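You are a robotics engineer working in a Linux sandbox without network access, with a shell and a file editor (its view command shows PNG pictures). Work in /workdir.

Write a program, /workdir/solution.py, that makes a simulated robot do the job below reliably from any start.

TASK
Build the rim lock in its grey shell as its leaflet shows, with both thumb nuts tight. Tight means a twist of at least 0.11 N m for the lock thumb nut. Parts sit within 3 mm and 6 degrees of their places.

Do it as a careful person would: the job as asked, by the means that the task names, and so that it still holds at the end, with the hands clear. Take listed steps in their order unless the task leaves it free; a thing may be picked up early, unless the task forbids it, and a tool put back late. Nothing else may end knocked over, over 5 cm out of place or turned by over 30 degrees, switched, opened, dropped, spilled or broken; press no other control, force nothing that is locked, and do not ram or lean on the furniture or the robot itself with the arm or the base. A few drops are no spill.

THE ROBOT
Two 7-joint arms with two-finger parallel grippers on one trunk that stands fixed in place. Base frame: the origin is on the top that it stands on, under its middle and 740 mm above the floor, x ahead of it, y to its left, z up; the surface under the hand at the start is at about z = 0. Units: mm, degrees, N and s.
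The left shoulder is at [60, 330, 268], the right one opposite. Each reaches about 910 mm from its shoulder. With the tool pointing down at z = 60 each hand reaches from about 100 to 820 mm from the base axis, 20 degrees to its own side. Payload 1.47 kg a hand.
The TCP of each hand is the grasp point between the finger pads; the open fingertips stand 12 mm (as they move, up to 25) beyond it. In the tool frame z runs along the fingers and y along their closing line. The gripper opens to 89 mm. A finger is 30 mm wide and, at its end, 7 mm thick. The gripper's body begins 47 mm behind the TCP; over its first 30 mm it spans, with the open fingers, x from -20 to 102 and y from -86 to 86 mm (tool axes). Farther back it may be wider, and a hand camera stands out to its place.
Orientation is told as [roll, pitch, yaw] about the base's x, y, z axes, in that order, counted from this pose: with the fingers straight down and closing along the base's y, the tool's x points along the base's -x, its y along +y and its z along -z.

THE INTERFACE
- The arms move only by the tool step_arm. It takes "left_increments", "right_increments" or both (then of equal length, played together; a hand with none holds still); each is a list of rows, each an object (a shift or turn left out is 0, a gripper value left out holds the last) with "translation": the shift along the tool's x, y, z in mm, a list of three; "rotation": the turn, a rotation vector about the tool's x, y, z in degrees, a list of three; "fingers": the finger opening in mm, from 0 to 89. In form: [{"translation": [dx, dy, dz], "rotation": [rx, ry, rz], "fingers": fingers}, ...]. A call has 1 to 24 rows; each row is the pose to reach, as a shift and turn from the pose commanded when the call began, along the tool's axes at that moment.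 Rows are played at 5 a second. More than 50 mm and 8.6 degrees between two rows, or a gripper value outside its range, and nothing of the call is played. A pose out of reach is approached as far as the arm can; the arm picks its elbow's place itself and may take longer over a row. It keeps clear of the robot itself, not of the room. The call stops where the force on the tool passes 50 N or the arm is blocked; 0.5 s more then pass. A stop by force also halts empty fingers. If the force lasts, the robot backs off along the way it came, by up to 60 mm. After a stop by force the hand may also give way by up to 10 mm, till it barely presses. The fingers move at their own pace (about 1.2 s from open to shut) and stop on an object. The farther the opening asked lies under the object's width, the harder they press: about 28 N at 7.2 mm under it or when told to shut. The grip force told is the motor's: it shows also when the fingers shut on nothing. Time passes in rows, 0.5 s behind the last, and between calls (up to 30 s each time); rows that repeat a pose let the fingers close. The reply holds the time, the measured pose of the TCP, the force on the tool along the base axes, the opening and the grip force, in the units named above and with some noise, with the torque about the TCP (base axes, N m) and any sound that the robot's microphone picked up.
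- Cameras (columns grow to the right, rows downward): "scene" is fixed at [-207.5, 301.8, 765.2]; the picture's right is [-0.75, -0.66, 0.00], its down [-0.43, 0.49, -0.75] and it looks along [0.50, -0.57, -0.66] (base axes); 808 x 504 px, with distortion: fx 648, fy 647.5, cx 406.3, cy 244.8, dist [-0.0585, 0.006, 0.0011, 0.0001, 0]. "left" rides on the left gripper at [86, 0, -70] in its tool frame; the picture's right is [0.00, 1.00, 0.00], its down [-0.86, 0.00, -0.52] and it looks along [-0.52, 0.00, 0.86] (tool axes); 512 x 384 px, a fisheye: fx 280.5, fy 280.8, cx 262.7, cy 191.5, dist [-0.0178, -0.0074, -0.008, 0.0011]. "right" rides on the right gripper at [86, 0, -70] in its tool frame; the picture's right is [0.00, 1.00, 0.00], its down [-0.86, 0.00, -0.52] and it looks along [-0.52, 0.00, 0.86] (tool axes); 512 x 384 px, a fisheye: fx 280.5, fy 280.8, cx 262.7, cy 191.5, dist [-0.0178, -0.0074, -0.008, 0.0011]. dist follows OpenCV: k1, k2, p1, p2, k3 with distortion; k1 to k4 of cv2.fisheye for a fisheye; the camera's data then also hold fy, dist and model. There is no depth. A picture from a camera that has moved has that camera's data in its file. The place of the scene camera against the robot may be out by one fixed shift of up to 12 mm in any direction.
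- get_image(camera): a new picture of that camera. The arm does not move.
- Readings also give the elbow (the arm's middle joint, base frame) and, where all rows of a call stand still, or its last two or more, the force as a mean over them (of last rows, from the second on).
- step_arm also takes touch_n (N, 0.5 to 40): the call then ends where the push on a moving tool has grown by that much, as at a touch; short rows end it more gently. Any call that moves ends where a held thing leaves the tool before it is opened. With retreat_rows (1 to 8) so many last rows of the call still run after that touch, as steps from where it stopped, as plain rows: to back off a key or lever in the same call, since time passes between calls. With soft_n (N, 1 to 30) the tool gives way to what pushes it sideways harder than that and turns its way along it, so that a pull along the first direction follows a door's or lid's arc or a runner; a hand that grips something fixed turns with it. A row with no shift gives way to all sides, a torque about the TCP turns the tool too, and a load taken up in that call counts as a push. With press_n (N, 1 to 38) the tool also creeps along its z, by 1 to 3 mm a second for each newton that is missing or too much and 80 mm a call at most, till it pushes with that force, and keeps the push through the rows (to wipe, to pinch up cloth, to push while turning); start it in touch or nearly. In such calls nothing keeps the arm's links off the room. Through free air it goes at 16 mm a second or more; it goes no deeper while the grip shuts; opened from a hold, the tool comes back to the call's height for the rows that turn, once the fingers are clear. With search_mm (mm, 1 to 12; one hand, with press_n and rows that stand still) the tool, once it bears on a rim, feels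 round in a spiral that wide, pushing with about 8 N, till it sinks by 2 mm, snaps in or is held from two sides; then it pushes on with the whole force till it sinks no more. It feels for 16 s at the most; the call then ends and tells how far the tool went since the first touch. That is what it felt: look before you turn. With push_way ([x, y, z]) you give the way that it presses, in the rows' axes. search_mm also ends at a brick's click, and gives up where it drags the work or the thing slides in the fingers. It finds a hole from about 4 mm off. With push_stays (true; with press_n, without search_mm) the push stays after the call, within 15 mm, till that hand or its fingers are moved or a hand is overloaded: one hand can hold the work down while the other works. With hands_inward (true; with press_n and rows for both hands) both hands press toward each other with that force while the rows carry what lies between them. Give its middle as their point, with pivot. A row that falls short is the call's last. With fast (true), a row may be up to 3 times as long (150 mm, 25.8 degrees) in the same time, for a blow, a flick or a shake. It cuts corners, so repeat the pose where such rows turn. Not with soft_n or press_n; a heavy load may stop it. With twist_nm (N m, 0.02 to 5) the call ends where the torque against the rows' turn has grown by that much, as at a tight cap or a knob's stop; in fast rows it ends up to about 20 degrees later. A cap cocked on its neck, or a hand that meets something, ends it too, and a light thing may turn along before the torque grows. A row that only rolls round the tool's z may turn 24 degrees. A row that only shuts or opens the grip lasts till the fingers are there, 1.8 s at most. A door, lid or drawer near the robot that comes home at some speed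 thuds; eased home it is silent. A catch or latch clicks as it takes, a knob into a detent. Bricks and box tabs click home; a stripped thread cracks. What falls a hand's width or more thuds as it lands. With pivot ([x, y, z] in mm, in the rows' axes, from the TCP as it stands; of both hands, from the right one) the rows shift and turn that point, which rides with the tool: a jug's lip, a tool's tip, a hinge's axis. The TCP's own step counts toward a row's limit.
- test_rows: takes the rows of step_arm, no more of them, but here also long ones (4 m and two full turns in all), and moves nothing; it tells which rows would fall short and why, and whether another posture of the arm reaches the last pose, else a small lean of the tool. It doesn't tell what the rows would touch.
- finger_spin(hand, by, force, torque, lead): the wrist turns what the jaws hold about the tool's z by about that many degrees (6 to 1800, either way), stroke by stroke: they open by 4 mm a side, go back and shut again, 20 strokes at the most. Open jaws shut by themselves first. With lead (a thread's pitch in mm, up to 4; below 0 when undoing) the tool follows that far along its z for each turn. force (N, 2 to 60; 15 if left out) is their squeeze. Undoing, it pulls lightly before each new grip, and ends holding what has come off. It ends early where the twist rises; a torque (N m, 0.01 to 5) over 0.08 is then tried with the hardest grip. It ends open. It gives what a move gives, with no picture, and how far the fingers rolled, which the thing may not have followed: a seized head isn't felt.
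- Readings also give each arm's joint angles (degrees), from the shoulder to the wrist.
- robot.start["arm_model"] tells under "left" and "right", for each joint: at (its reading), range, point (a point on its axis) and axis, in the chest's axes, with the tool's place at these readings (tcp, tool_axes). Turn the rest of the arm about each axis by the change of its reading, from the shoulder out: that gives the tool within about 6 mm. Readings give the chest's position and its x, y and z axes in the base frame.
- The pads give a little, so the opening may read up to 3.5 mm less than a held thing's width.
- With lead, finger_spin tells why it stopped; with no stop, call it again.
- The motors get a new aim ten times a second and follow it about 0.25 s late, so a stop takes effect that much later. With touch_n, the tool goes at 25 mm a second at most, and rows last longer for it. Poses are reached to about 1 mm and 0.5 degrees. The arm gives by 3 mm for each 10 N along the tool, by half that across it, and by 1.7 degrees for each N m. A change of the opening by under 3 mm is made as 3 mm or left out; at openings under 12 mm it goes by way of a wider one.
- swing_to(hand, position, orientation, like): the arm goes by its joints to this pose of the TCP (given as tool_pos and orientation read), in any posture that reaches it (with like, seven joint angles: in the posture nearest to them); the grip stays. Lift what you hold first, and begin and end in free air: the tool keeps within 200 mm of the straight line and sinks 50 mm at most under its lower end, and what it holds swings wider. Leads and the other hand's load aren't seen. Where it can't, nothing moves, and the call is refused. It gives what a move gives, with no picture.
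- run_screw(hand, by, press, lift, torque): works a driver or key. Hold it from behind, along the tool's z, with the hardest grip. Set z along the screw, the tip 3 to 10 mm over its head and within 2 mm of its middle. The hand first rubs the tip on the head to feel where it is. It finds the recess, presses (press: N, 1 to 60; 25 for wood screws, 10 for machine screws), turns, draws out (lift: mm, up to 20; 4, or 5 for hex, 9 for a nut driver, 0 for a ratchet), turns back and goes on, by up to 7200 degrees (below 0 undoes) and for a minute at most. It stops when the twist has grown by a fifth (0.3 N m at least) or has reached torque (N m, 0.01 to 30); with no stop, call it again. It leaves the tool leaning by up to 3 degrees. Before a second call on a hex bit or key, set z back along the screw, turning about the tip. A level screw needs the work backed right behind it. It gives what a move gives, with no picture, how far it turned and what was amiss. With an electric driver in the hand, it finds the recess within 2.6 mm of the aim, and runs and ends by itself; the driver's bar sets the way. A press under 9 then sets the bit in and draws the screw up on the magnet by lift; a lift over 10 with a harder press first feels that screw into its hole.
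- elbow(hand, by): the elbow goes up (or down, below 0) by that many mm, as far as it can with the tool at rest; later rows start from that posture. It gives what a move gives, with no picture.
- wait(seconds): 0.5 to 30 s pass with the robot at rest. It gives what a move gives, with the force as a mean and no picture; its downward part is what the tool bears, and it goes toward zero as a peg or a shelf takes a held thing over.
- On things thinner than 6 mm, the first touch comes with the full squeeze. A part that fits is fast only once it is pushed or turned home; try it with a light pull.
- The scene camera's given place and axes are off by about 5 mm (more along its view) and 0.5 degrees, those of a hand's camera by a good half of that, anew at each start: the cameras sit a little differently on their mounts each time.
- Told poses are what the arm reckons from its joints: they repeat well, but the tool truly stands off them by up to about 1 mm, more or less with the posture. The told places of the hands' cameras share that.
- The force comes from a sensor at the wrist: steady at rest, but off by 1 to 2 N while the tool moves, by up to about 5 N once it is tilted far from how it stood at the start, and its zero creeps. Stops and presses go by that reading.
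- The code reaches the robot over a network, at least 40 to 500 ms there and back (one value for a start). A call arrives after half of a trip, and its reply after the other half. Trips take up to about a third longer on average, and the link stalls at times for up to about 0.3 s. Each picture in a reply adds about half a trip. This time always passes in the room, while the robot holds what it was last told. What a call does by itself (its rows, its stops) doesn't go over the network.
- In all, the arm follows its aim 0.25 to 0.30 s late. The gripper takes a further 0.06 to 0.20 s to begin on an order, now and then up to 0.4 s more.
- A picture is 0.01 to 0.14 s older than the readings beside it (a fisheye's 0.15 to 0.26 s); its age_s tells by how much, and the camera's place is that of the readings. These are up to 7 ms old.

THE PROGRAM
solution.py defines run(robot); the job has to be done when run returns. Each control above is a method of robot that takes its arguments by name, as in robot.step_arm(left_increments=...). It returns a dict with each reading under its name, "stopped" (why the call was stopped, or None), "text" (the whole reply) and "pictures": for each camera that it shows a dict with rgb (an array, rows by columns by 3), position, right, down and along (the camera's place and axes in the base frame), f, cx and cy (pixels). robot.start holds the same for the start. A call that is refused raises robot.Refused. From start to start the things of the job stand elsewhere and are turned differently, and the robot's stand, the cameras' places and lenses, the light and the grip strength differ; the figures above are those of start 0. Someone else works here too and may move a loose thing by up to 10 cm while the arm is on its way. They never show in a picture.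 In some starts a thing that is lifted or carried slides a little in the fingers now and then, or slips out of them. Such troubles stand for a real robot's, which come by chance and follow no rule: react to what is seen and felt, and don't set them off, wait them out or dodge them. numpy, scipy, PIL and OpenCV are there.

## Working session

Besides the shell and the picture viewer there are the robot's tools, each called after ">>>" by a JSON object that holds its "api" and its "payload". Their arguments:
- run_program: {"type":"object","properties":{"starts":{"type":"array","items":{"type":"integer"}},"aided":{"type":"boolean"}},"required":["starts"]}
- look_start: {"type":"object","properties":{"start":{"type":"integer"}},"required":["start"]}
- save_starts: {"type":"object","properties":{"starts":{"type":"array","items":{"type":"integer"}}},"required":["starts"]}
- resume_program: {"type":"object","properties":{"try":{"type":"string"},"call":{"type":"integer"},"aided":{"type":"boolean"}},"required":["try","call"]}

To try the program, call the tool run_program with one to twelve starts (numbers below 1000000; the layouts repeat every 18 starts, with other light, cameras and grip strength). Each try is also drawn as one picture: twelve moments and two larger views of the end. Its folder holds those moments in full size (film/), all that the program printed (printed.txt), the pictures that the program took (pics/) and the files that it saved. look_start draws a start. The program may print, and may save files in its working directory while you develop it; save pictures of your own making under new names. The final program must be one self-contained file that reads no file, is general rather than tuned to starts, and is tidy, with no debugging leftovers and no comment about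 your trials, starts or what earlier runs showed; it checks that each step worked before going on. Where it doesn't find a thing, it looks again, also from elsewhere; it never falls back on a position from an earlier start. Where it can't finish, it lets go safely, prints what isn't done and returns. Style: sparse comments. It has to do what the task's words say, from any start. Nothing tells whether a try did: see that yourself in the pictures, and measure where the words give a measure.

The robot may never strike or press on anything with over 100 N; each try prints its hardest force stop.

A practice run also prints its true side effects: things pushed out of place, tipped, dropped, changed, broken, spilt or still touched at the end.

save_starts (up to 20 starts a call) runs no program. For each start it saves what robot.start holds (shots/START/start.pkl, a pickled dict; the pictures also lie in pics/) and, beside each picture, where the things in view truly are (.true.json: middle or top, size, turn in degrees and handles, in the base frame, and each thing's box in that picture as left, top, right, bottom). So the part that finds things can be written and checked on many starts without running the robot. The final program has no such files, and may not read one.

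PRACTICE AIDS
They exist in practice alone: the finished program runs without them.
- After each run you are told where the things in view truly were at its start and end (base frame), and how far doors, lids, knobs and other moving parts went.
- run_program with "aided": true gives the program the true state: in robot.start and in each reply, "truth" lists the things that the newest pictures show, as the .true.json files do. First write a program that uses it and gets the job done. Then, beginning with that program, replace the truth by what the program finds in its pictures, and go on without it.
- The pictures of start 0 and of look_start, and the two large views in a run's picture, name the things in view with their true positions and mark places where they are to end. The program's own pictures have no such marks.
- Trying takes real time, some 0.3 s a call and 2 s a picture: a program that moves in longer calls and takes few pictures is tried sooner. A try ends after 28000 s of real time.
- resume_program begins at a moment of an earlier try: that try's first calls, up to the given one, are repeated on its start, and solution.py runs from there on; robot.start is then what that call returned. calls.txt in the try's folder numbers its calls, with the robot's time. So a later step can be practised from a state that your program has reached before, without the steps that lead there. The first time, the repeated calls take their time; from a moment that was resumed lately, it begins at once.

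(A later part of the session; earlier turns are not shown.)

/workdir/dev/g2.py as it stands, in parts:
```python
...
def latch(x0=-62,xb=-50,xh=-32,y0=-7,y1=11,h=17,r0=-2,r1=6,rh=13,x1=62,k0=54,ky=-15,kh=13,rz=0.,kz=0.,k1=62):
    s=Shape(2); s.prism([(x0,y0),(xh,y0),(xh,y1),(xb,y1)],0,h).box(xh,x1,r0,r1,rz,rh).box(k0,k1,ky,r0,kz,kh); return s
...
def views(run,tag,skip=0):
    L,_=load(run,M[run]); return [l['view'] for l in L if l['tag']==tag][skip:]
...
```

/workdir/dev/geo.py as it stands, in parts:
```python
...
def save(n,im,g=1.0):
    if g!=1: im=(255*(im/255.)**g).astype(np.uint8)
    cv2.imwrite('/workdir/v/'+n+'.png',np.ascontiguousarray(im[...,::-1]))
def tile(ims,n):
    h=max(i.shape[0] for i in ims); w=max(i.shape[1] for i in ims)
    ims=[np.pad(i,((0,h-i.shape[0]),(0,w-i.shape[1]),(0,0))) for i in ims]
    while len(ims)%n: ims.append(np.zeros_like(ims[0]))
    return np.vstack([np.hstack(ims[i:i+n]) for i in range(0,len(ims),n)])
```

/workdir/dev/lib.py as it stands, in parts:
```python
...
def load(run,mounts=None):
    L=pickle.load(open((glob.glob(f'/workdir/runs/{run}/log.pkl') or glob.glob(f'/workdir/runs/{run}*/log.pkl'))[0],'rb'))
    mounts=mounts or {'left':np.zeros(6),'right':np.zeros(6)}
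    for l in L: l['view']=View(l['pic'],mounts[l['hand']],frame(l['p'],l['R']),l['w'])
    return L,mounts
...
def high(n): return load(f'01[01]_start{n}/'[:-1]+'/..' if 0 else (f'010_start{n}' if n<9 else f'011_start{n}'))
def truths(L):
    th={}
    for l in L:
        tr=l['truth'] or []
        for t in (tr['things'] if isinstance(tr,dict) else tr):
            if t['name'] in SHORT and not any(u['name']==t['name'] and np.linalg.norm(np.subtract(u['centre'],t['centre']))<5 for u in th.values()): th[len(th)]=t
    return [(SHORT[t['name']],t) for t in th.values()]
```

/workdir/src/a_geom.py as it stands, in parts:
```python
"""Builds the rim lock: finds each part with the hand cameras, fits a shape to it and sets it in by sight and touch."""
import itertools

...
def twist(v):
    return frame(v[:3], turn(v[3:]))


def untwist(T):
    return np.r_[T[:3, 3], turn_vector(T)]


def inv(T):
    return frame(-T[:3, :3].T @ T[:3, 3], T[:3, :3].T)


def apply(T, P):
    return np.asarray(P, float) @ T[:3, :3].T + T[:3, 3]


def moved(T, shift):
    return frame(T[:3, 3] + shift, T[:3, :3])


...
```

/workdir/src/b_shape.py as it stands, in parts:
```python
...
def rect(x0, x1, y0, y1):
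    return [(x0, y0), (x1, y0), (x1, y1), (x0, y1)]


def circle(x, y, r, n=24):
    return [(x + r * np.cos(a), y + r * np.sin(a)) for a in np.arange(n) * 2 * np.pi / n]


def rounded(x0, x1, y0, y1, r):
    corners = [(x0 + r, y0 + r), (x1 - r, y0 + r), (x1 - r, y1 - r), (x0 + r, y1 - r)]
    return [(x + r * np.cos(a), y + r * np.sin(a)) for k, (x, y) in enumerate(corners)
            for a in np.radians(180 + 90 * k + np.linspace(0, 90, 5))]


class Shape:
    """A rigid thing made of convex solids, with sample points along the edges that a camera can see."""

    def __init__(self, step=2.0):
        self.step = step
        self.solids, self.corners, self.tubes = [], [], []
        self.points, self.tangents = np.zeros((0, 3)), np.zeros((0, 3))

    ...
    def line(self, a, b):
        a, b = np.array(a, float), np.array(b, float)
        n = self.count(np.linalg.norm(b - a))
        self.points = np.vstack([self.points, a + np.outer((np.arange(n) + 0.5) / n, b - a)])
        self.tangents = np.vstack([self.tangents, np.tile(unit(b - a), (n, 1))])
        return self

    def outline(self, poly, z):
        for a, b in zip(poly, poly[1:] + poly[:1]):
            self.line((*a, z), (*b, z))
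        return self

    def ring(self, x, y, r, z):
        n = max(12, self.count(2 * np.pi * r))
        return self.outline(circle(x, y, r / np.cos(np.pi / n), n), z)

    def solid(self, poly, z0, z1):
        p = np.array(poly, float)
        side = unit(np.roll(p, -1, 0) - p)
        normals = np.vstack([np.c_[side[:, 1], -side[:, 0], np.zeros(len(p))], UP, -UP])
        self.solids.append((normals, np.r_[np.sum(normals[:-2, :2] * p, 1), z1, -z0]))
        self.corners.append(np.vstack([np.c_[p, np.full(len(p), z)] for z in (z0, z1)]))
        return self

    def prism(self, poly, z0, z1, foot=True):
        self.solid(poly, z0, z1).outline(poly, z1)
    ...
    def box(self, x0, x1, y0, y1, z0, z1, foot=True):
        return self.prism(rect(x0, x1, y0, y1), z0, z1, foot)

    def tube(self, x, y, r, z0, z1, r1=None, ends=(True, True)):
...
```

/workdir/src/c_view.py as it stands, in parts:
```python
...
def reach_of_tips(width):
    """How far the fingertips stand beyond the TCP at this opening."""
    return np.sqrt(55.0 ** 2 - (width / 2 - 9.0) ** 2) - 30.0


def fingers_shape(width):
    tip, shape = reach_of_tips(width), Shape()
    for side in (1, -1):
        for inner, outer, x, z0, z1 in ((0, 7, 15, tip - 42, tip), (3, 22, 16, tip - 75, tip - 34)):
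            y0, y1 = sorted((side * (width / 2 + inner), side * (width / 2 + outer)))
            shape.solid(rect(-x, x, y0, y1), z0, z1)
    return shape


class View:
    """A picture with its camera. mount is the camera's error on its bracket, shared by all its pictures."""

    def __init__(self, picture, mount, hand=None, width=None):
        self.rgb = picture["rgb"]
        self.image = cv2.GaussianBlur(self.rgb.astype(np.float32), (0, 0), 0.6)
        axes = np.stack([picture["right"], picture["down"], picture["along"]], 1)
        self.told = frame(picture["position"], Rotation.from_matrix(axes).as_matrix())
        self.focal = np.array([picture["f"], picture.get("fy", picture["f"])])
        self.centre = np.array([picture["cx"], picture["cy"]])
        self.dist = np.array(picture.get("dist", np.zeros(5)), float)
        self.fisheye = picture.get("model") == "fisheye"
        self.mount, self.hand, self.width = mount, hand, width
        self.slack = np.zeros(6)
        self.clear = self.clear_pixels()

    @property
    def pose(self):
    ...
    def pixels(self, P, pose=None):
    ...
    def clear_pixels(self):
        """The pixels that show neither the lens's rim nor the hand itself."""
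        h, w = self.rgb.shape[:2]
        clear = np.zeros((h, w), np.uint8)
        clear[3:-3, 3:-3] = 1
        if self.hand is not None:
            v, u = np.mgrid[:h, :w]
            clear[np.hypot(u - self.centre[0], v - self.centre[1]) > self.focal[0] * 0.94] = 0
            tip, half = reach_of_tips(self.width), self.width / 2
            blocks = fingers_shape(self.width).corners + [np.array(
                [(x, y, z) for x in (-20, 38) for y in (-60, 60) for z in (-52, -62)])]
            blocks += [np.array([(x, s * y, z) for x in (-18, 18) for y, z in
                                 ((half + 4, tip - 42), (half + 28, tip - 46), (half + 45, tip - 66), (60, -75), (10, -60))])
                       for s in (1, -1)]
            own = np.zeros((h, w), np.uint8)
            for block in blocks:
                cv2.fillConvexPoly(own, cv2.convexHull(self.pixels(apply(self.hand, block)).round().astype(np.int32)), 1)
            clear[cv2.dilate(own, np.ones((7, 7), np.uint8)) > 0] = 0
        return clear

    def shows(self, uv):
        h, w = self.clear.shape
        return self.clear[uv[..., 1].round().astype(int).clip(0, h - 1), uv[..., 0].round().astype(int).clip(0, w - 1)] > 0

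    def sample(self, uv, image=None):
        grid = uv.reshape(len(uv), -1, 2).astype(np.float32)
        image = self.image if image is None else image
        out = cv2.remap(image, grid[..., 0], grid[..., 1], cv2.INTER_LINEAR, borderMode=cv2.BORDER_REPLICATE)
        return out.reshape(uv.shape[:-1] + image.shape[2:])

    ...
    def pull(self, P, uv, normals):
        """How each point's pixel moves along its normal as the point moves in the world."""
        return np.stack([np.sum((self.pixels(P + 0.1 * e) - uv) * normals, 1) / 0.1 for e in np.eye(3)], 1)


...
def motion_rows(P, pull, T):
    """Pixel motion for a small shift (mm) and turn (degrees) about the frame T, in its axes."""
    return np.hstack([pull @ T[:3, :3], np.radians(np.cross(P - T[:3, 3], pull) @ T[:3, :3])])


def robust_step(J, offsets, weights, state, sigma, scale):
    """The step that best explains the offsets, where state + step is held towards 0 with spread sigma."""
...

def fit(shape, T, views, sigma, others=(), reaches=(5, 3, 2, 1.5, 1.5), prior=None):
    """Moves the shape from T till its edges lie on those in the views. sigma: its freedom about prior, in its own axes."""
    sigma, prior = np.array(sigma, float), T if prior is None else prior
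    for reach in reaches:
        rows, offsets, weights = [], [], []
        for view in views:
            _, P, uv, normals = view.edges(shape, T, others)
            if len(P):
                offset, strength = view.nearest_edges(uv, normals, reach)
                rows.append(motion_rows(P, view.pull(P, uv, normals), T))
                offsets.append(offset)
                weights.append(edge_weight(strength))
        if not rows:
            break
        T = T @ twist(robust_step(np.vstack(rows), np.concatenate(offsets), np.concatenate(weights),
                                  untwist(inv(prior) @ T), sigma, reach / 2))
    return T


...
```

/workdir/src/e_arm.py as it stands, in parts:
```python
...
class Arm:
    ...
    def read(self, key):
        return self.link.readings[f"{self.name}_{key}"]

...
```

View /workdir/v/a.png

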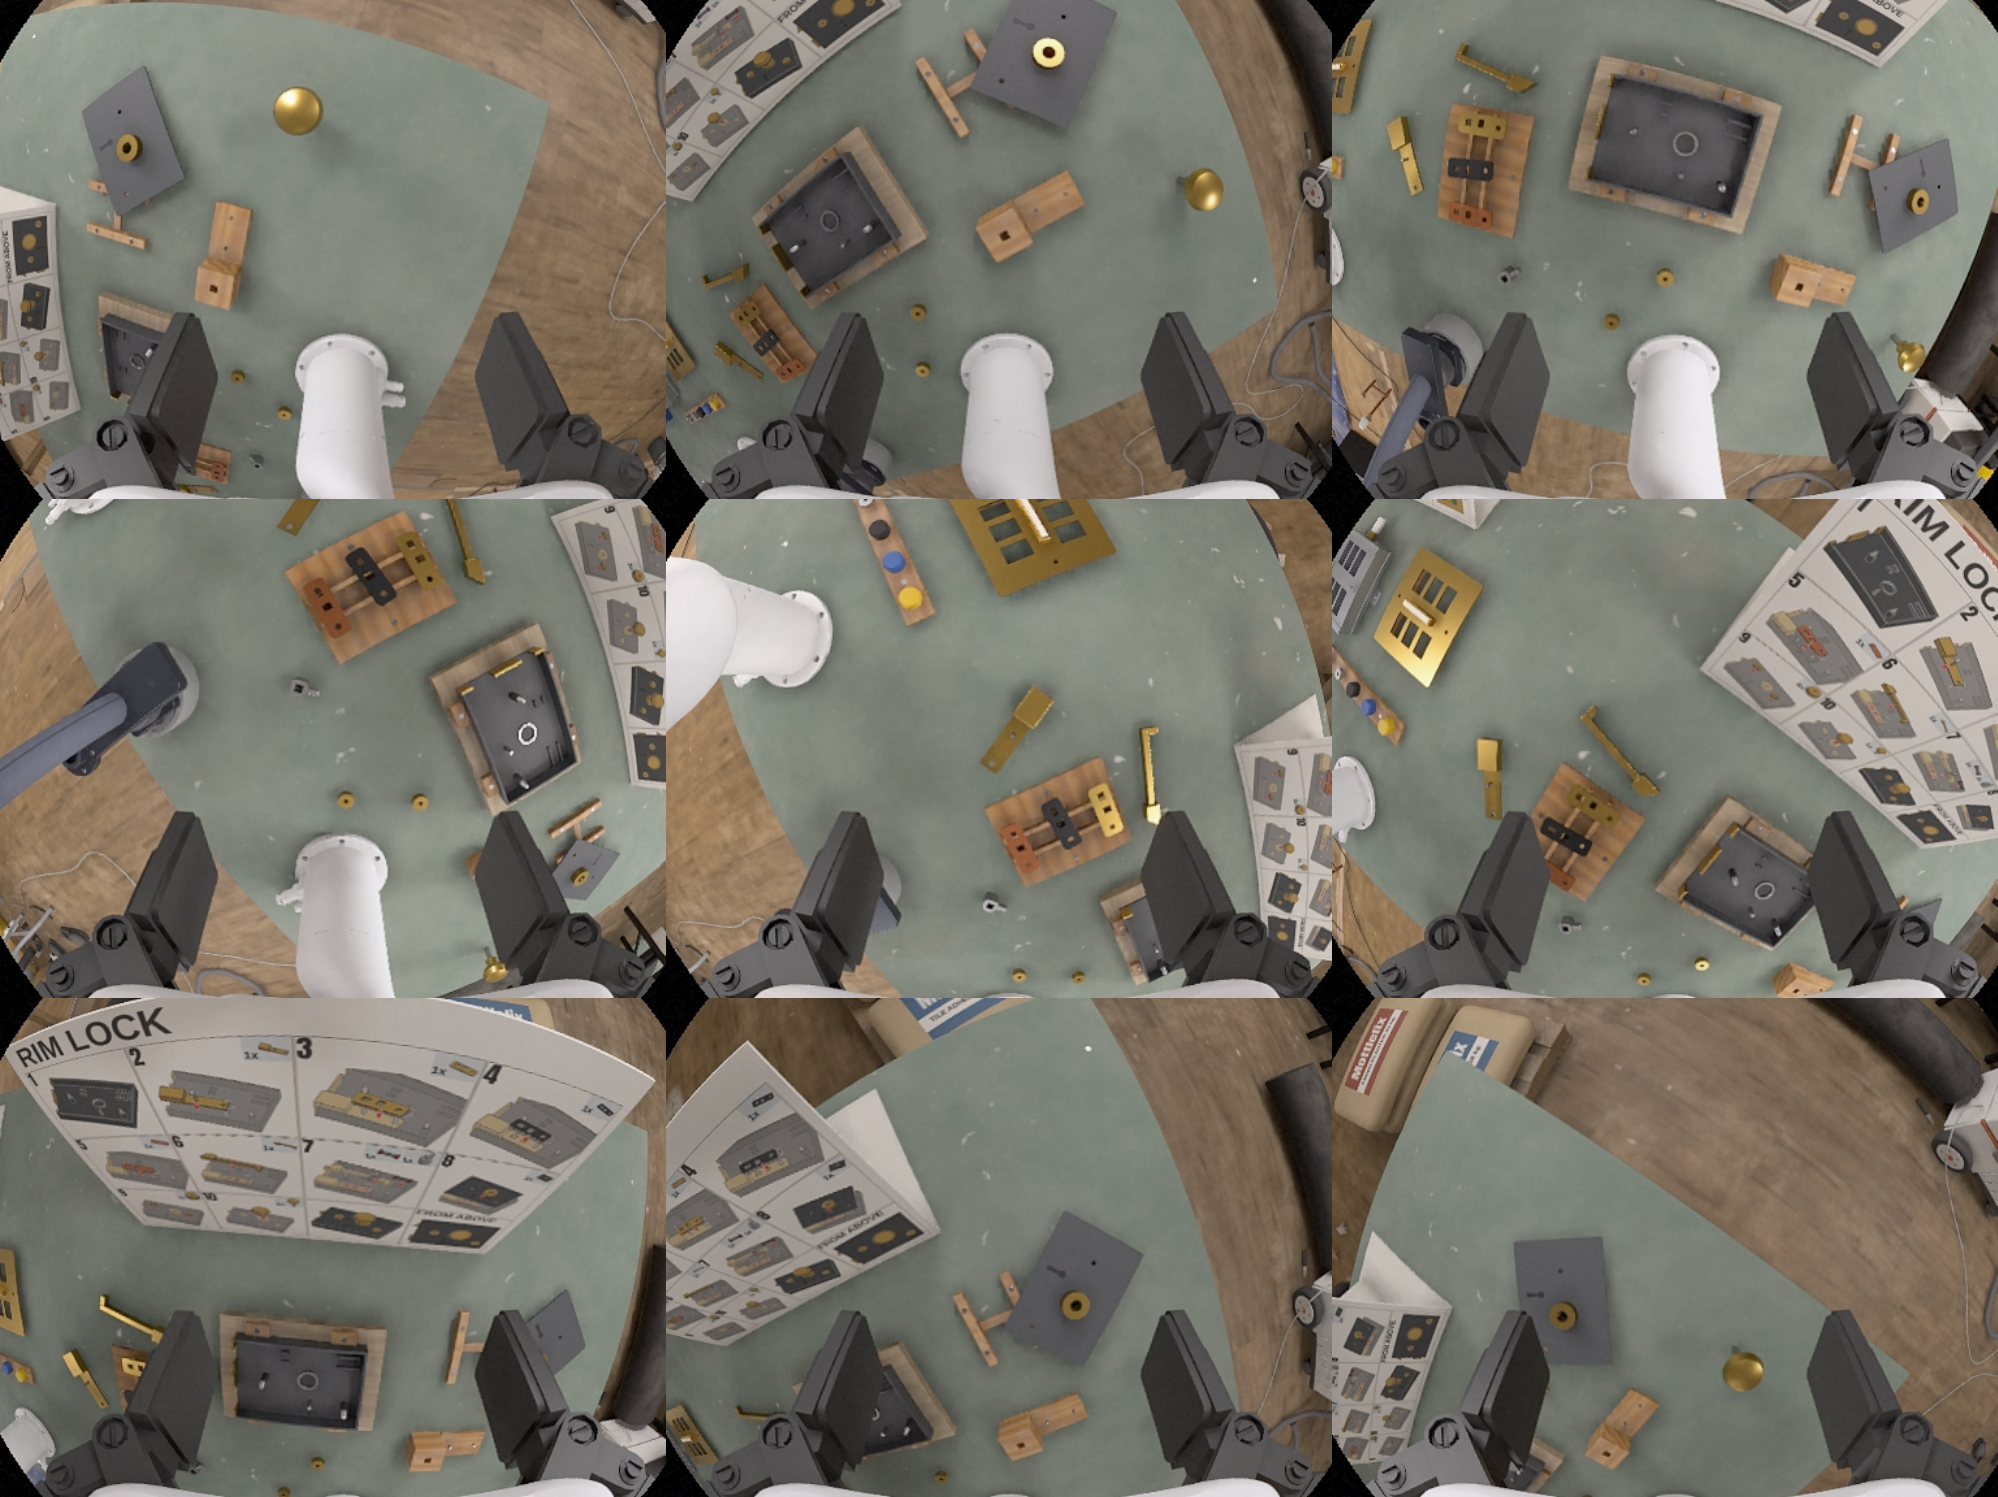

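```bash
cd /workdir
cd dev && cat > t1.py <<'E'
from lib import *
ims=[]
for run in ('007','008'):
    L,_=load(run)
    for l in L:
        if l['tag']=='grip':
            v=l['view']; im=cv2.resize((255*(v.rgb/255.)**0.6).astype(np.uint8),None,fx=1.9,fy=1.9,interpolation=cv2.INTER_CUBIC)
            if 'other' in l:
                T,w=l['other']
                for x in range(-40,121,20):
                    for z in range(-140,21,20):
                        u=v.pixels(apply(T,[x,0,z]))*1.9; cv2.circle(im,tuple(u.astype(int)),2,(255,0,0),-1)
                        if x==0: cv2.putText(im,str(z),tuple(u.astype(int)),0,0.4,(0,255,255))
                        if z==0: cv2.putText(im,str(x),tuple(u.astype(int)),0,0.4,(255,255,0))
            ims.append(im)
save('a',tile(ims[-4:],2))
E
python t1.py
```

```text
Traceback (most recent call last):
  File "/workdir/dev/t1.py", line 9, in <module>
    T,w=l['other']
    ^^^
ValueError: too many values to unpack (expected 2)
```

View /workdir/v/a.png

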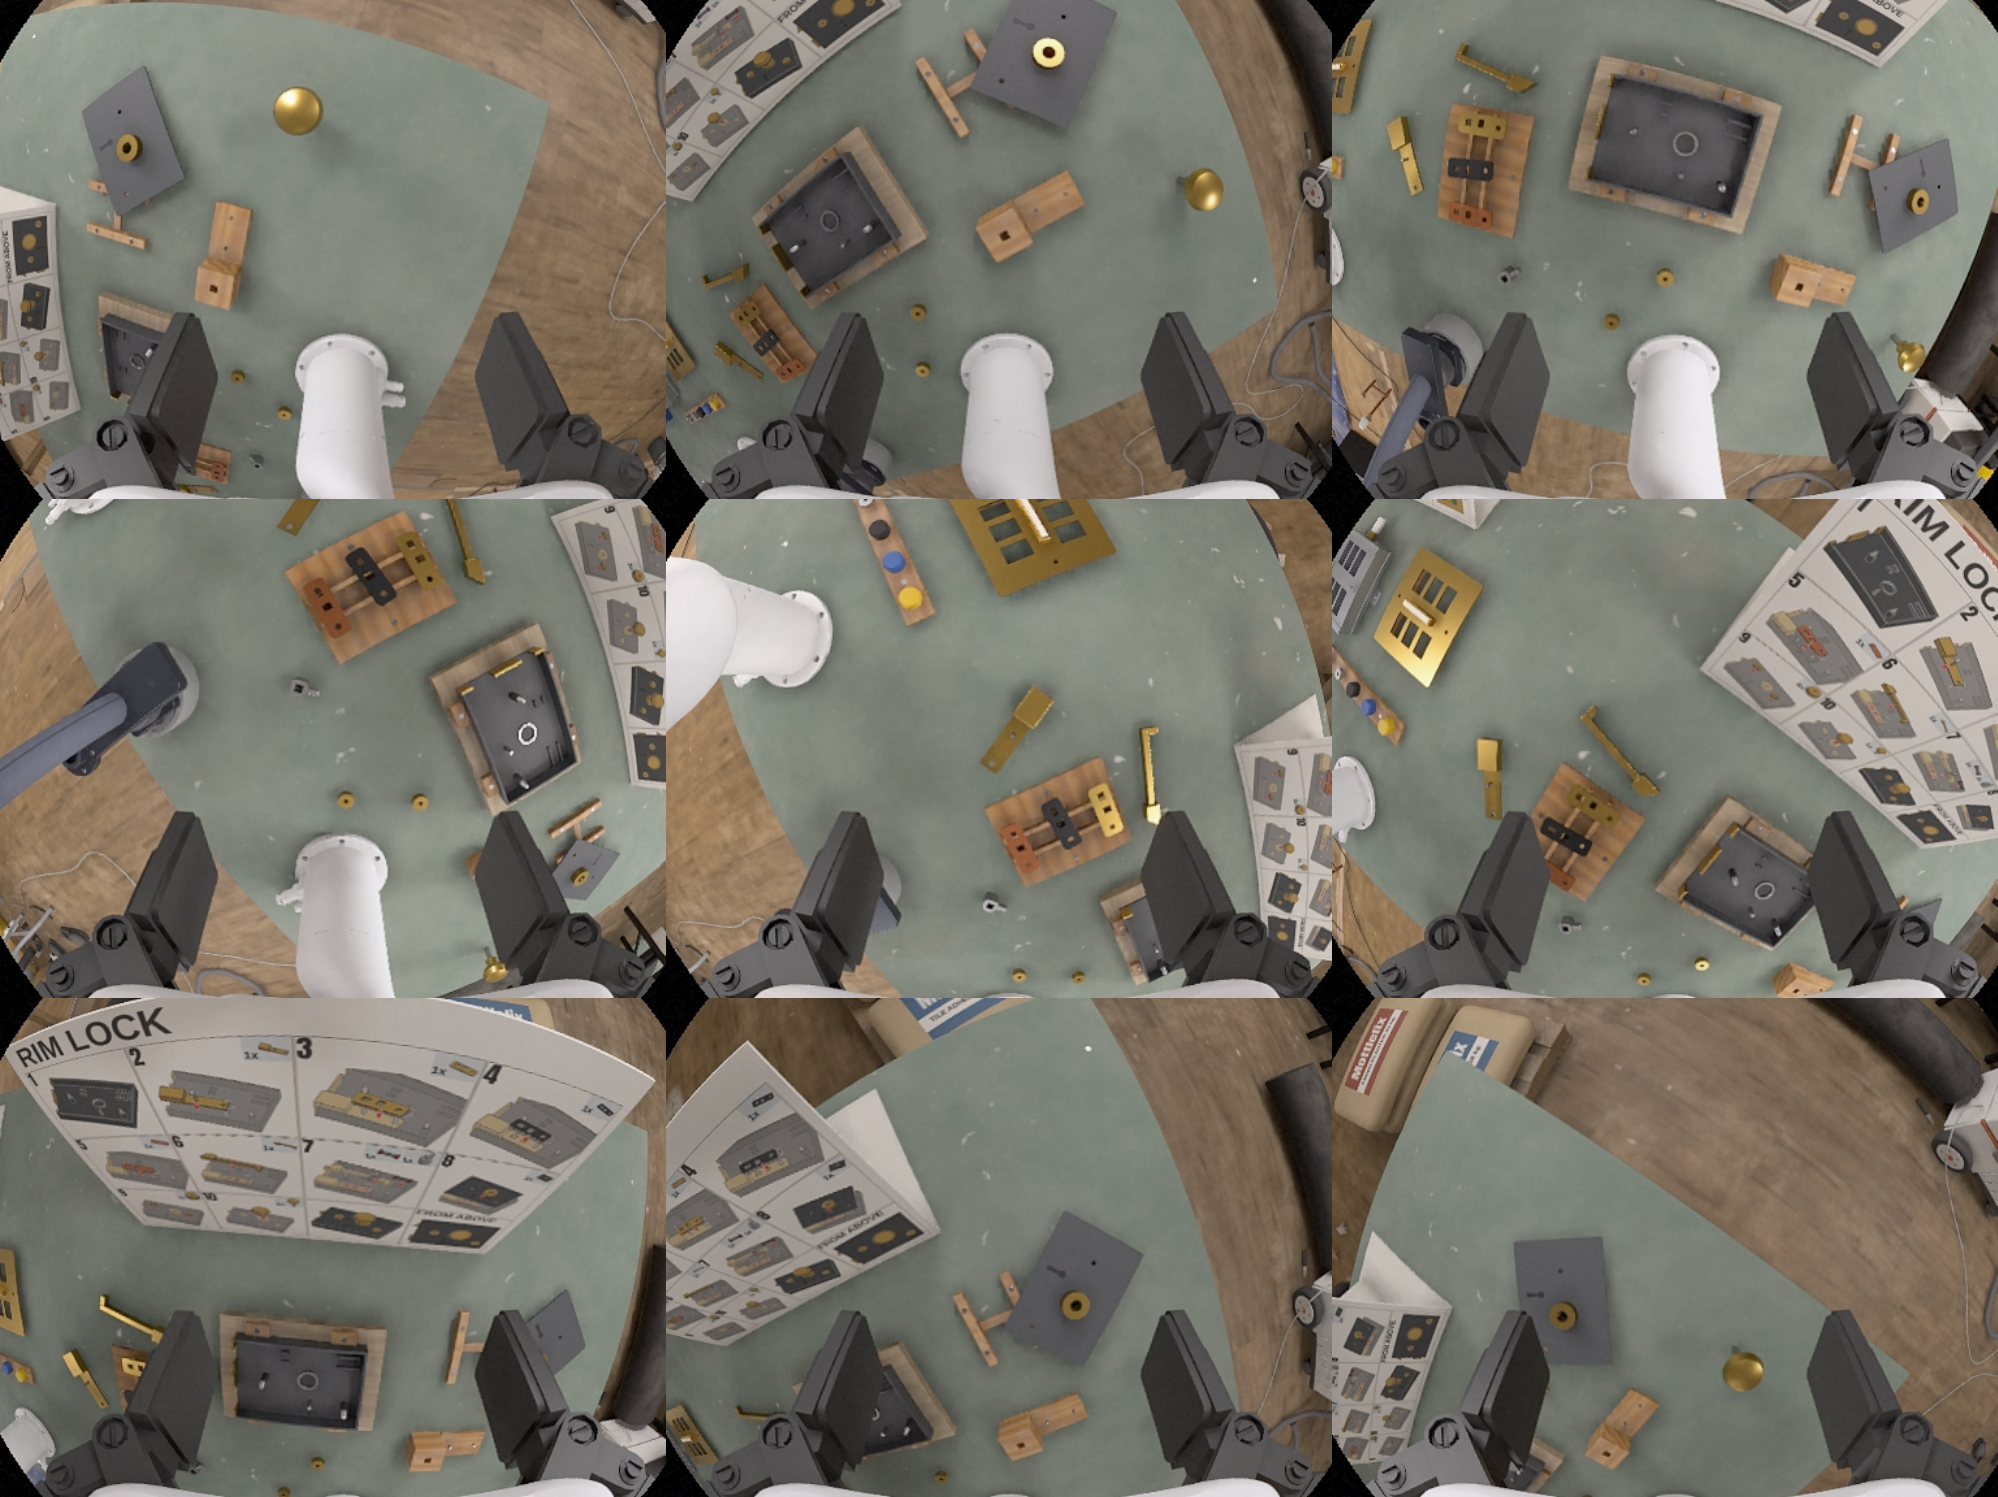

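```bash
cd /workdir/dev && sed -i "s/T,w=l\['other'\]/o=l['other']; T=o[0] if len(o)==2 else frame(o[0],o[1])/; s/fx=1.9,fy=1.9/fx=1.5,fy=1.5/; s/\*1.9;/*1.5;/" t1.py && python t1.py && echo ok
```

```text
ok
```

View /workdir/v/a.png

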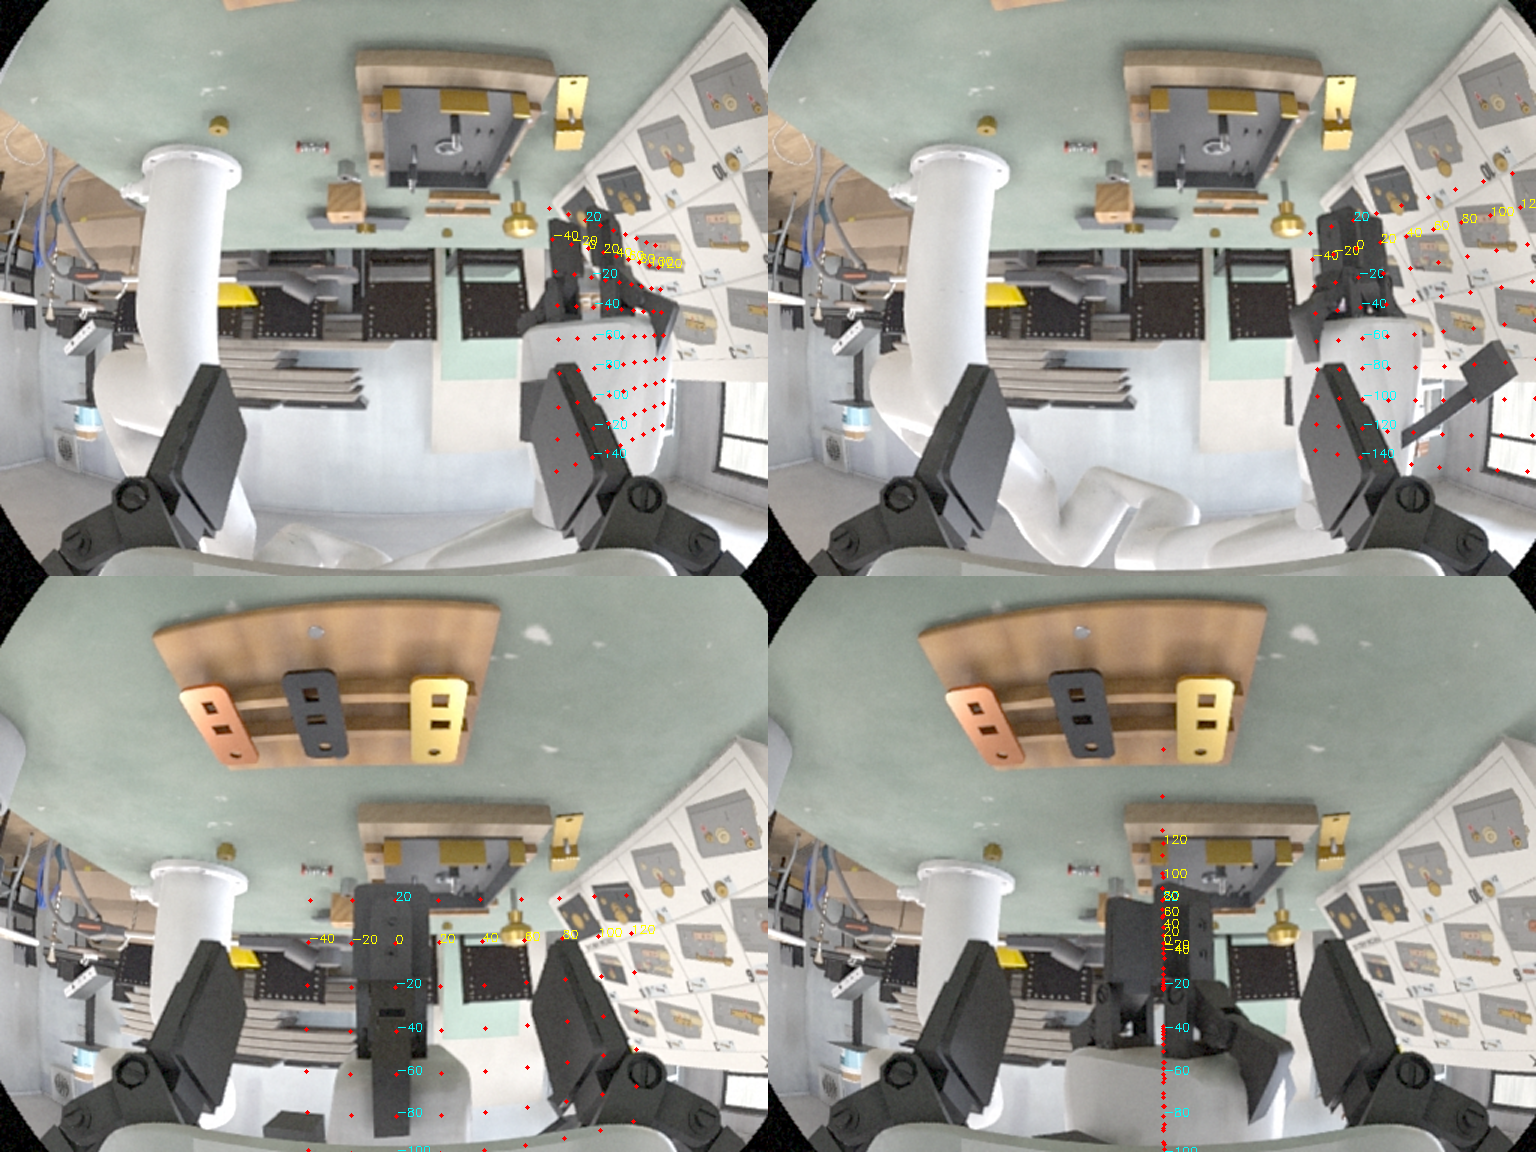

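```bash
cd /workdir && python - <<'E'
import re
s=open('src/b_shape.py').read()
s=s.replace('''    def __init__(self, step=2.0):
        self.step = step
        self.solids, self.corners, self.tubes = [], [], []
''','''    def __init__(self, colour=None, step=2.0):
        self.colour, self.step = colour, step
        self.solids, self.corners, self.patches, self.tubes = [], [], [], []
''')
s=s.replace('''    def solid(self, poly, z0, z1):
''','''    def painted(self, colour):
        self.colour = colour
        return self

    def patch(self, poly, z, colour):
        self.patches.append((np.c_[poly, np.full(len(poly), z)], colour))
        return self

    def solid(self, poly, z0, z1):
''')
s=s.replace('''for z in (z0, z1)]))
        return self
''','''for z in (z0, z1)]))
        self.patches.append((self.corners[-1], self.colour))
        return self
''')
s=s.rstrip()+'''

    def skin(self, step):
        """Points all over the solids, about step apart."""
        points = []
        for corners in self.corners:
            poly, z0, z1 = corners[:len(corners) // 2, :2], corners[0, 2], corners[-1, 2]
            rim = np.vstack([np.linspace(a, b, int(np.linalg.norm(b - a) / step) + 1, endpoint=False)
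                             for a, b in zip(poly, np.roll(poly, -1, 0))])
            points += [np.c_[rim, np.full(len(rim), z)] for z in np.linspace(z0, z1, int((z1 - z0) / step) + 2)]
            inner = np.mgrid[tuple(slice(low + step / 2, high, step) for low, high in zip(poly.min(0), poly.max(0)))].reshape(2, -1).T
            inner = inner[[cv2.pointPolygonTest(poly.astype(np.float32), tuple(p), False) > 0 for p in inner]]
            points += [np.c_[inner, np.full(len(inner), z)] for z in (z0, z1)]
        return np.vstack(points)

    @property
    def vertices(self):
        return np.vstack(self.corners)


'''
open('src/b_shape.py','w').write(s)

s=open('src/c_view.py').read()
a=s.index('def fingers_shape'); b=s.index('class View')
s=s[:a]+'''@functools.cache
def hand_shape(width):
    """The hand at this opening: per side a finger, its rib and its linkage; then body, wrist, camera and bracket."""
    tip, shape = reach_of_tips(width), Shape()
    for side in (1, -1):
        for inner, outer, x, z0, z1 in ((0, 7, 15, 43, 0), (6, 11, 8, 43, 6), (0, 20, 16, 78, 42), (18, 44, 16, 105, 54)):
            y0, y1 = sorted((side * (width / 2 + inner), side * (width / 2 + outer)))
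            shape.solid(rect(-x, x, y0, y1), tip - z0, tip - z1)
    shape.solid(rect(-36, 36, -56, 56), -150, -51).solid(circle(0, 0, 54, 8), -300, -150)
    return shape.solid(rect(72, 110, -16, 16), -105, -62).solid(rect(30, 100, -12, 12), -145, -88)


'''+s[b:]
a=s.index('            tip, half = reach_of_tips(self.width)'); b=s.index('            own = np.zeros')
s=s[:a]+'''            blocks = hand_shape(round(self.width)).corners[:8] + [np.array([(x, y, -56) for x in (-30, 24) for y in (-60, 60)])]
'''+s[b:]
s=s.replace('''def fit(shape, T, views, sigma, others=(), reaches=(5, 3, 2, 1.5, 1.5), prior=None):
    """Moves the shape from T till its edges lie on those in the views. sigma: its freedom about prior, in its own axes."""
    sigma, prior = np.array(sigma, float), T if prior is None else prior
''','''def fit(shape, T, views, sigma, others=(), reaches=(5, 3, 2, 1.5, 1.5), axes=None):
    """Moves the shape from T till its edges lie on those in the views. sigma is its freedom in its own axes, or those given."""
    sigma, start = np.array(sigma, float), T if axes is None else axes
    axes, inside = start, inv(start) @ T
''')
s=s.replace('''                rows.append(motion_rows(P, view.pull(P, uv, normals), T))''','''                rows.append(motion_rows(P, view.pull(P, uv, normals), axes))''')
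s=s.replace('''        T = T @ twist(robust_step(np.vstack(rows), np.concatenate(offsets), np.concatenate(weights),
                                  untwist(inv(prior) @ T), sigma, reach / 2))
''','''        axes = axes @ twist(robust_step(np.vstack(rows), np.concatenate(offsets), np.concatenate(weights),
                                        untwist(inv(start) @ axes), sigma, reach / 2))
        T = axes @ inside
''')
s=s.replace('''        self.clear = self.clear_pixels()
''','''        self.clear = self.clear_pixels()
        self.colours = None
''')
open('src/c_view.py','w').write(s)
s=open('src/a_geom.py').read()
s=s.replace('import itertools','import functools\nimport itertools')
open('src/a_geom.py','w').write(s)
E
cat > src/d_colour.py <<'E'
# ---------------------------------------------------------------- finding things by colour

TABLE, BRASS, COPPER, RED, GREY, DARK, WOOD, PAPER = range(8)


def ramp(x, low, high):
    return np.clip((x - low) / (high - low), 0, 1)


def tones(view):
    """Red against green, blue against green and brightness, as logarithms."""
    r, g, b = np.moveaxis(np.log(cv2.GaussianBlur(view.image, (0, 0), 0.6) + 2), 2, 0)
    return r - g, b - g, g


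def table_tint(views):
    """The commonest tint in the views."""
    bins, counts = np.linspace(-0.6, 0.4, 201), 0
    for view in views:
        red, blue, light = tones(view)
        use = (view.clear > 0) & (light > 3.7) & (light < 5.3)
        counts = counts + np.histogram2d(red[use], blue[use], (bins, bins))[0]
    return bins[list(np.unravel_index(ndimage.gaussian_filter(counts, 3).argmax(), counts.shape))] + 0.0025


def colours(view, tint):
    """For each pixel, how well it matches each of the colours, from 0 to 255. They are judged against the table."""
    if view.colours is None:
        red, blue, light = tones(view)
        table = (view.clear > 0) & (np.hypot(red - tint[0], blue - tint[1]) < 0.05) & (light > 3.5)
        own = [np.median(x[table]) for x in (red, blue, light)] if table.sum() > 3000 else [*tint, 4.8]
        red, blue, light = red - own[0], blue - own[1], light - own[2]
        glare = ramp(view.image[..., :2].min(2), 225, 250)
        brass = ramp(-blue - red, 0.06, 0.24) * ramp(blue, -1.7, -1.35)
        view.colours = (255 * np.dstack([
            1 - ramp(np.hypot(red, blue), 0.06, 0.14),
            np.maximum(brass, 0.8 * glare),
            np.maximum(ramp(red, 0.5, 0.66) * ramp(-blue, 0.2, 0.35), ramp(view.image[..., 0], 215, 245) * ramp(red + blue, 0.05, 0.12) * ramp(red, 0.2, 0.3)),
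            ramp(np.minimum(red, red + 1.5 * blue), 0.18, 0.45),
            ramp(np.minimum(red, blue), 0.015, 0.055) * ramp(red, 0.35, 0.22),
            ramp(-light, 0.6, 1.1),
            ramp(red, 0.12, 0.22) * ramp(-blue, 0.02, 0.1) * (1 - brass),
            ramp(red, 0.04, 0.08) * ramp(red, 0.3, 0.2) * ramp(blue, -0.06, 0.0) * ramp(light, 0.0, 0.2)])).astype(np.uint8)
    return view.colours


class Chart:
    """The colours on a level plane, put together from the views that look most nearly straight down on each spot."""

    def __init__(self, views, tint, low, high, z, cell):
        self.low, self.cell = np.array(low, float), cell
        x, y = np.meshgrid(np.arange(low[0], high[0], cell), np.arange(low[1], high[1], cell))
        self.points = np.dstack([x, y, np.full_like(x, z)]).astype(np.float32)
        total, weights = np.zeros((*x.shape, 8), np.float32), np.zeros(x.shape, np.float32)
        self.bare = np.zeros(x.shape, np.float32)
        for view in views:
            uv, ray = view.pixels(self.points), view.eye - self.points
            distance = np.linalg.norm(ray, axis=2)
            seen = view.shows(uv) & (ray[..., 2] > 0.45 * distance)
            found = view.sample(uv, colours(view, tint)) / np.float32(255)
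            weight = (seen * (ray[..., 2] / distance) ** 6 * (300 / distance) ** 4).astype(np.float32)
            total += found * weight[..., None]
            weights += weight
            self.bare = np.maximum(self.bare, cv2.blur(found[..., TABLE] * seen, (2, 2)))
        self.seen = weights > 0
        self.colours = total / np.maximum(weights, 1e-12)[..., None]

    def matches(self, shape, poses, count=4):
        """The best places for the shape in any of these poses about the origin, as (score, pose), best first."""
        best, which = np.full(self.seen.shape, -1.0, np.float32), np.zeros(self.seen.shape, int)
        for k, T in enumerate(poses):
            score = sum(cv2.filter2D(np.ascontiguousarray(self.colours[..., colour]), -1, kernel, borderType=cv2.BORDER_CONSTANT)
                        for colour, kernel in stencil(shape, T, self.cell).items())
            which[score > best] = k
            best = np.maximum(best, score)
        rows, columns = np.nonzero((best == ndimage.maximum_filter(best, int(16 / self.cell) + 1)) & (best > 0.1))
        order = np.argsort(-best[rows, columns])[:count]
        return [(best[i, j], moved(poses[which[i, j]], self.points[i, j] * (1, 1, 0))) for i, j in zip(rows[order], columns[order])]


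def stencil(shape, T, cell):
    """Weights for each colour that reward the shape's look from above and punish its main colour around it."""
    patches = sorted(((apply(T, P), colour) for P, colour in shape.patches), key=lambda patch: patch[0][:, 2].max())
    half = int(max(np.abs(P[:, :2]).max() for P, _ in patches) / cell + 9 / cell) + 1
    size, fine = 2 * half + 1, 3
    top = np.zeros((size * fine, size * fine), np.uint8)
    for P, colour in patches:
        corners = ((P[:, :2] / cell + half + 0.5) * fine - 0.5) * 16
        cv2.fillConvexPoly(top, cv2.convexHull(corners.round().astype(np.int32)), 9 if colour is None else colour + 1, shift=4)
    away = cv2.distanceTransform((top == 0).astype(np.uint8), cv2.DIST_L2, 3) * cell / fine

    def share(mask):
        mask = cv2.resize(mask.astype(np.float32), (size, size), interpolation=cv2.INTER_AREA)
        return mask / max(mask.sum(), 1e-6)

    areas = {colour: np.sum(top == colour + 1) ** 0.5 for colour in range(8) if np.any(top == colour + 1)}
    kernels = {colour: share(top == colour + 1) * area / sum(areas.values()) for colour, area in areas.items()}
    kernels[max(areas, key=areas.get)] -= 0.8 * share((away > 2.5) & (away < 8))
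    return kernels


E
cat > src/d_parts.py <<'E'
# ---------------------------------------------------------------- the kit
# The shell's frame: origin in the middle of its floor, x away from the faceplate, y towards the latch.

STUDS = ((-40.1, 3.0), (58.1, -28.0))


def shell_shape():
    shape = Shape(WOOD, 3).box(-100, 100, -75, 75, -19.5, -3)
    for x, side in itertools.product((-48, 48), (1, -1)):
        shape.solid(rect(x - 14, x + 14, *sorted((side * 56, side * 70))), -3, 7)
    shape.painted(GREY).solid(rect(-78, 78, -56, 56), -3, 0).solid(rect(75.1, 78, -56, 56), 0, 22)
    for side in (1, -1):
        shape.solid(rect(-75, 78, *sorted((side * 53.1, side * 56))), 0, 22)
        shape.line((78, side * 56, -3), (78, side * 56, 22)).line((-28, side * 56, -3), (28, side * 56, -3))
        shape.line((side * 78, -56, -3), (side * 78, 56, -3))
        shape.box(-21.7, -12.3, *sorted((33.1 + side * 4.6, 33.1 + side * 7.4)), 0, 7.8, False)
        shape.box(44.5, 75, *sorted((33.1 + side * 5.7, 33.1 + side * 8.5)), 0, 7.8, False)
    for x, y in ((78, 56), (75.1, 53.1)):
        shape.line((-75, -y, 22), (x, -y, 22)).line((x, -y, 22), (x, y, 22)).line((-75, y, 22), (x, y, 22))
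    shape.ring(12, 4, 12.7, 7).ring(12, 4, 10.05, 7).tube(16, -28, 2.1, 0, 20, ends=(False, True))
    for x, y in STUDS:
        shape.tube(x, y, 4.3, 0, 22, ends=(True, False)).tube(x, y, 2.8, 22, 33, ends=(False, False))
    for y0, y1 in ((-56, -42.8), (-13.2, 23.2), (42.9, 56)):
        shape.painted(BRASS).box(-78, -75.1, y0, y1, 0, 22, False)
    return shape


def leaflet_shapes():
    """The sheet, in a frame at the middle of its lower edge, and the room that it takes up with its stand."""
    sheet = Shape(PAPER, 8).outline(rect(-210, 210, 0, 298), 0).solid(rect(-210, 210, 0, 298), -3, -0.5)
    return sheet


def dead_bolt_shape():
    shape = Shape(BRASS).box(-53.5, -14.3, -13.9, 13.9, 0, 16.5).box(-14.3, 54.2, -12.1, 12.1, 0, 2.9)
    return shape.ring(47.05, 0, 3.2, 2.9).painted(None).tube(4.85, -0.3, 2, 2.9, 16.4)


def lever_shape(colour, outer, inner):
    shape = Shape(colour).prism(rounded(-33.2, 33.2, -12.15, 12.15, 5.2), 0, 3)
    for hole in (circle(23.1, 0, 3.3, 12), rect(-24, -14.2, *outer), rect(-4.8, 2.8, *inner)):
        shape.outline(hole, 3).patch(hole, 3.01, None)
    return shape


def latch_shape():
    shape = Shape(BRASS).prism([(-62.4, -8.9), (-32.5, -8.9), (-32.5, 8.9), (-50.5, 8.9)], 0, 16)
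    return shape.box(-32.5, 62, -4.1, 4.1, 0, 11.2).box(54.6, 62, -17, -4.1, 0, 11.2)


def spring_shape():
    shape = Shape(RED, 1.5).box(-16.9, -13.2, -4.85, 4.85, 0, 9.7).box(13.2, 16.9, -4.85, 4.85, 0, 9.7)
    return shape.painted(None).solid(rect(-13.2, 13.2, -3, 3), 2, 8)


def follower_shape():
    body = rounded(-9.15, 9.15, -9.15, 9.15, 5)[:5] + circle(0, 0, 9.15, 20)[15:] + circle(0, 0, 9.15, 20)[:6] + rounded(-9.15, 9.15, -9.15, 9.15, 5)[15:]
    shape = Shape(GREY, 1.5).prism(body, 0, 19.7, False).outline(rect(-4.3, 4.3, -4.3, 4.3), 19.7)
    shape.solid(rect(-2.7, 2.7, 8.5, 22.2), 8, 16.3).outline(rect(-2.7, 2.7, 8.5, 22.2), 16.3)
    return shape.patch(rect(-4.3, 4.3, -4.3, 4.3), 19.71, DARK)


def cover_shape():
    shape = Shape(GREY, 3).box(-78.2, 78.2, -56.2, 56.2, 0, 2.8, False)
    for x, y in STUDS:
        shape.ring(x, y, 2.5, 2.8)
    return shape.painted(BRASS).tube(12, 4, 16.1, 2.8, 16).ring(12, 4, 6.6, 16).patch(circle(12, 4, 6.6), 16.01, None)


def nut_shape():
    shape = Shape(BRASS, 1.5).tube(0, 0, 9.65, 4.8, 14).solid(circle(0, 0, 6, 8), 0, 4.8)
    return shape.ring(0, 0, 2.5, 14).patch(circle(0, 0, 2.5), 14.01, DARK)


def knob_shape():
    shape = Shape(None).box(-3.9, 3.9, -3.9, 3.9, 0, 31.8).painted(BRASS).tube(0, 0, 10.7, 31.8, 45, ends=(True, False))
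    return shape.tube(0, 0, 19.4, 51.4, 60.8, 23.4).tube(0, 0, 23.4, 60.8, 71, 20.1, (False, True)).solid(circle(0, 0, 12, 8), 71, 75)


E
cd dev && cat > t1.py <<'E'
from lib import *
ims=[]
for n in (7,14,16,5):
    L,_=high(n); V=[l['view'] for l in L]; t=time.time(); tint=table_tint(V); c=Chart(V,tint,(-60,-860),(800,300),14,2); print(tint,time.time()-t)
    pal=np.array([[0,80,0],[255,220,0],[255,100,0],[255,0,80],[120,120,220],[-90,-90,-90],[130,90,50],[135,135,35]])
    ims.append((c.colours@pal).clip(0,255).astype(np.uint8)[::-1]); ims.append(np.repeat((c.bare[::-1,:,None]*255).astype(np.uint8),3,2))
save('a',tile(ims[::2]+ims[1::2],4))
E
python t1.py
```

```text
[-0.05 -0.18] 0.5604386329650879
[-0.01 -0.16] 0.5152359008789062
[-0.15 -0.08] 0.4933807849884033
[-0.14 -0.08] 0.5054099559783936
```

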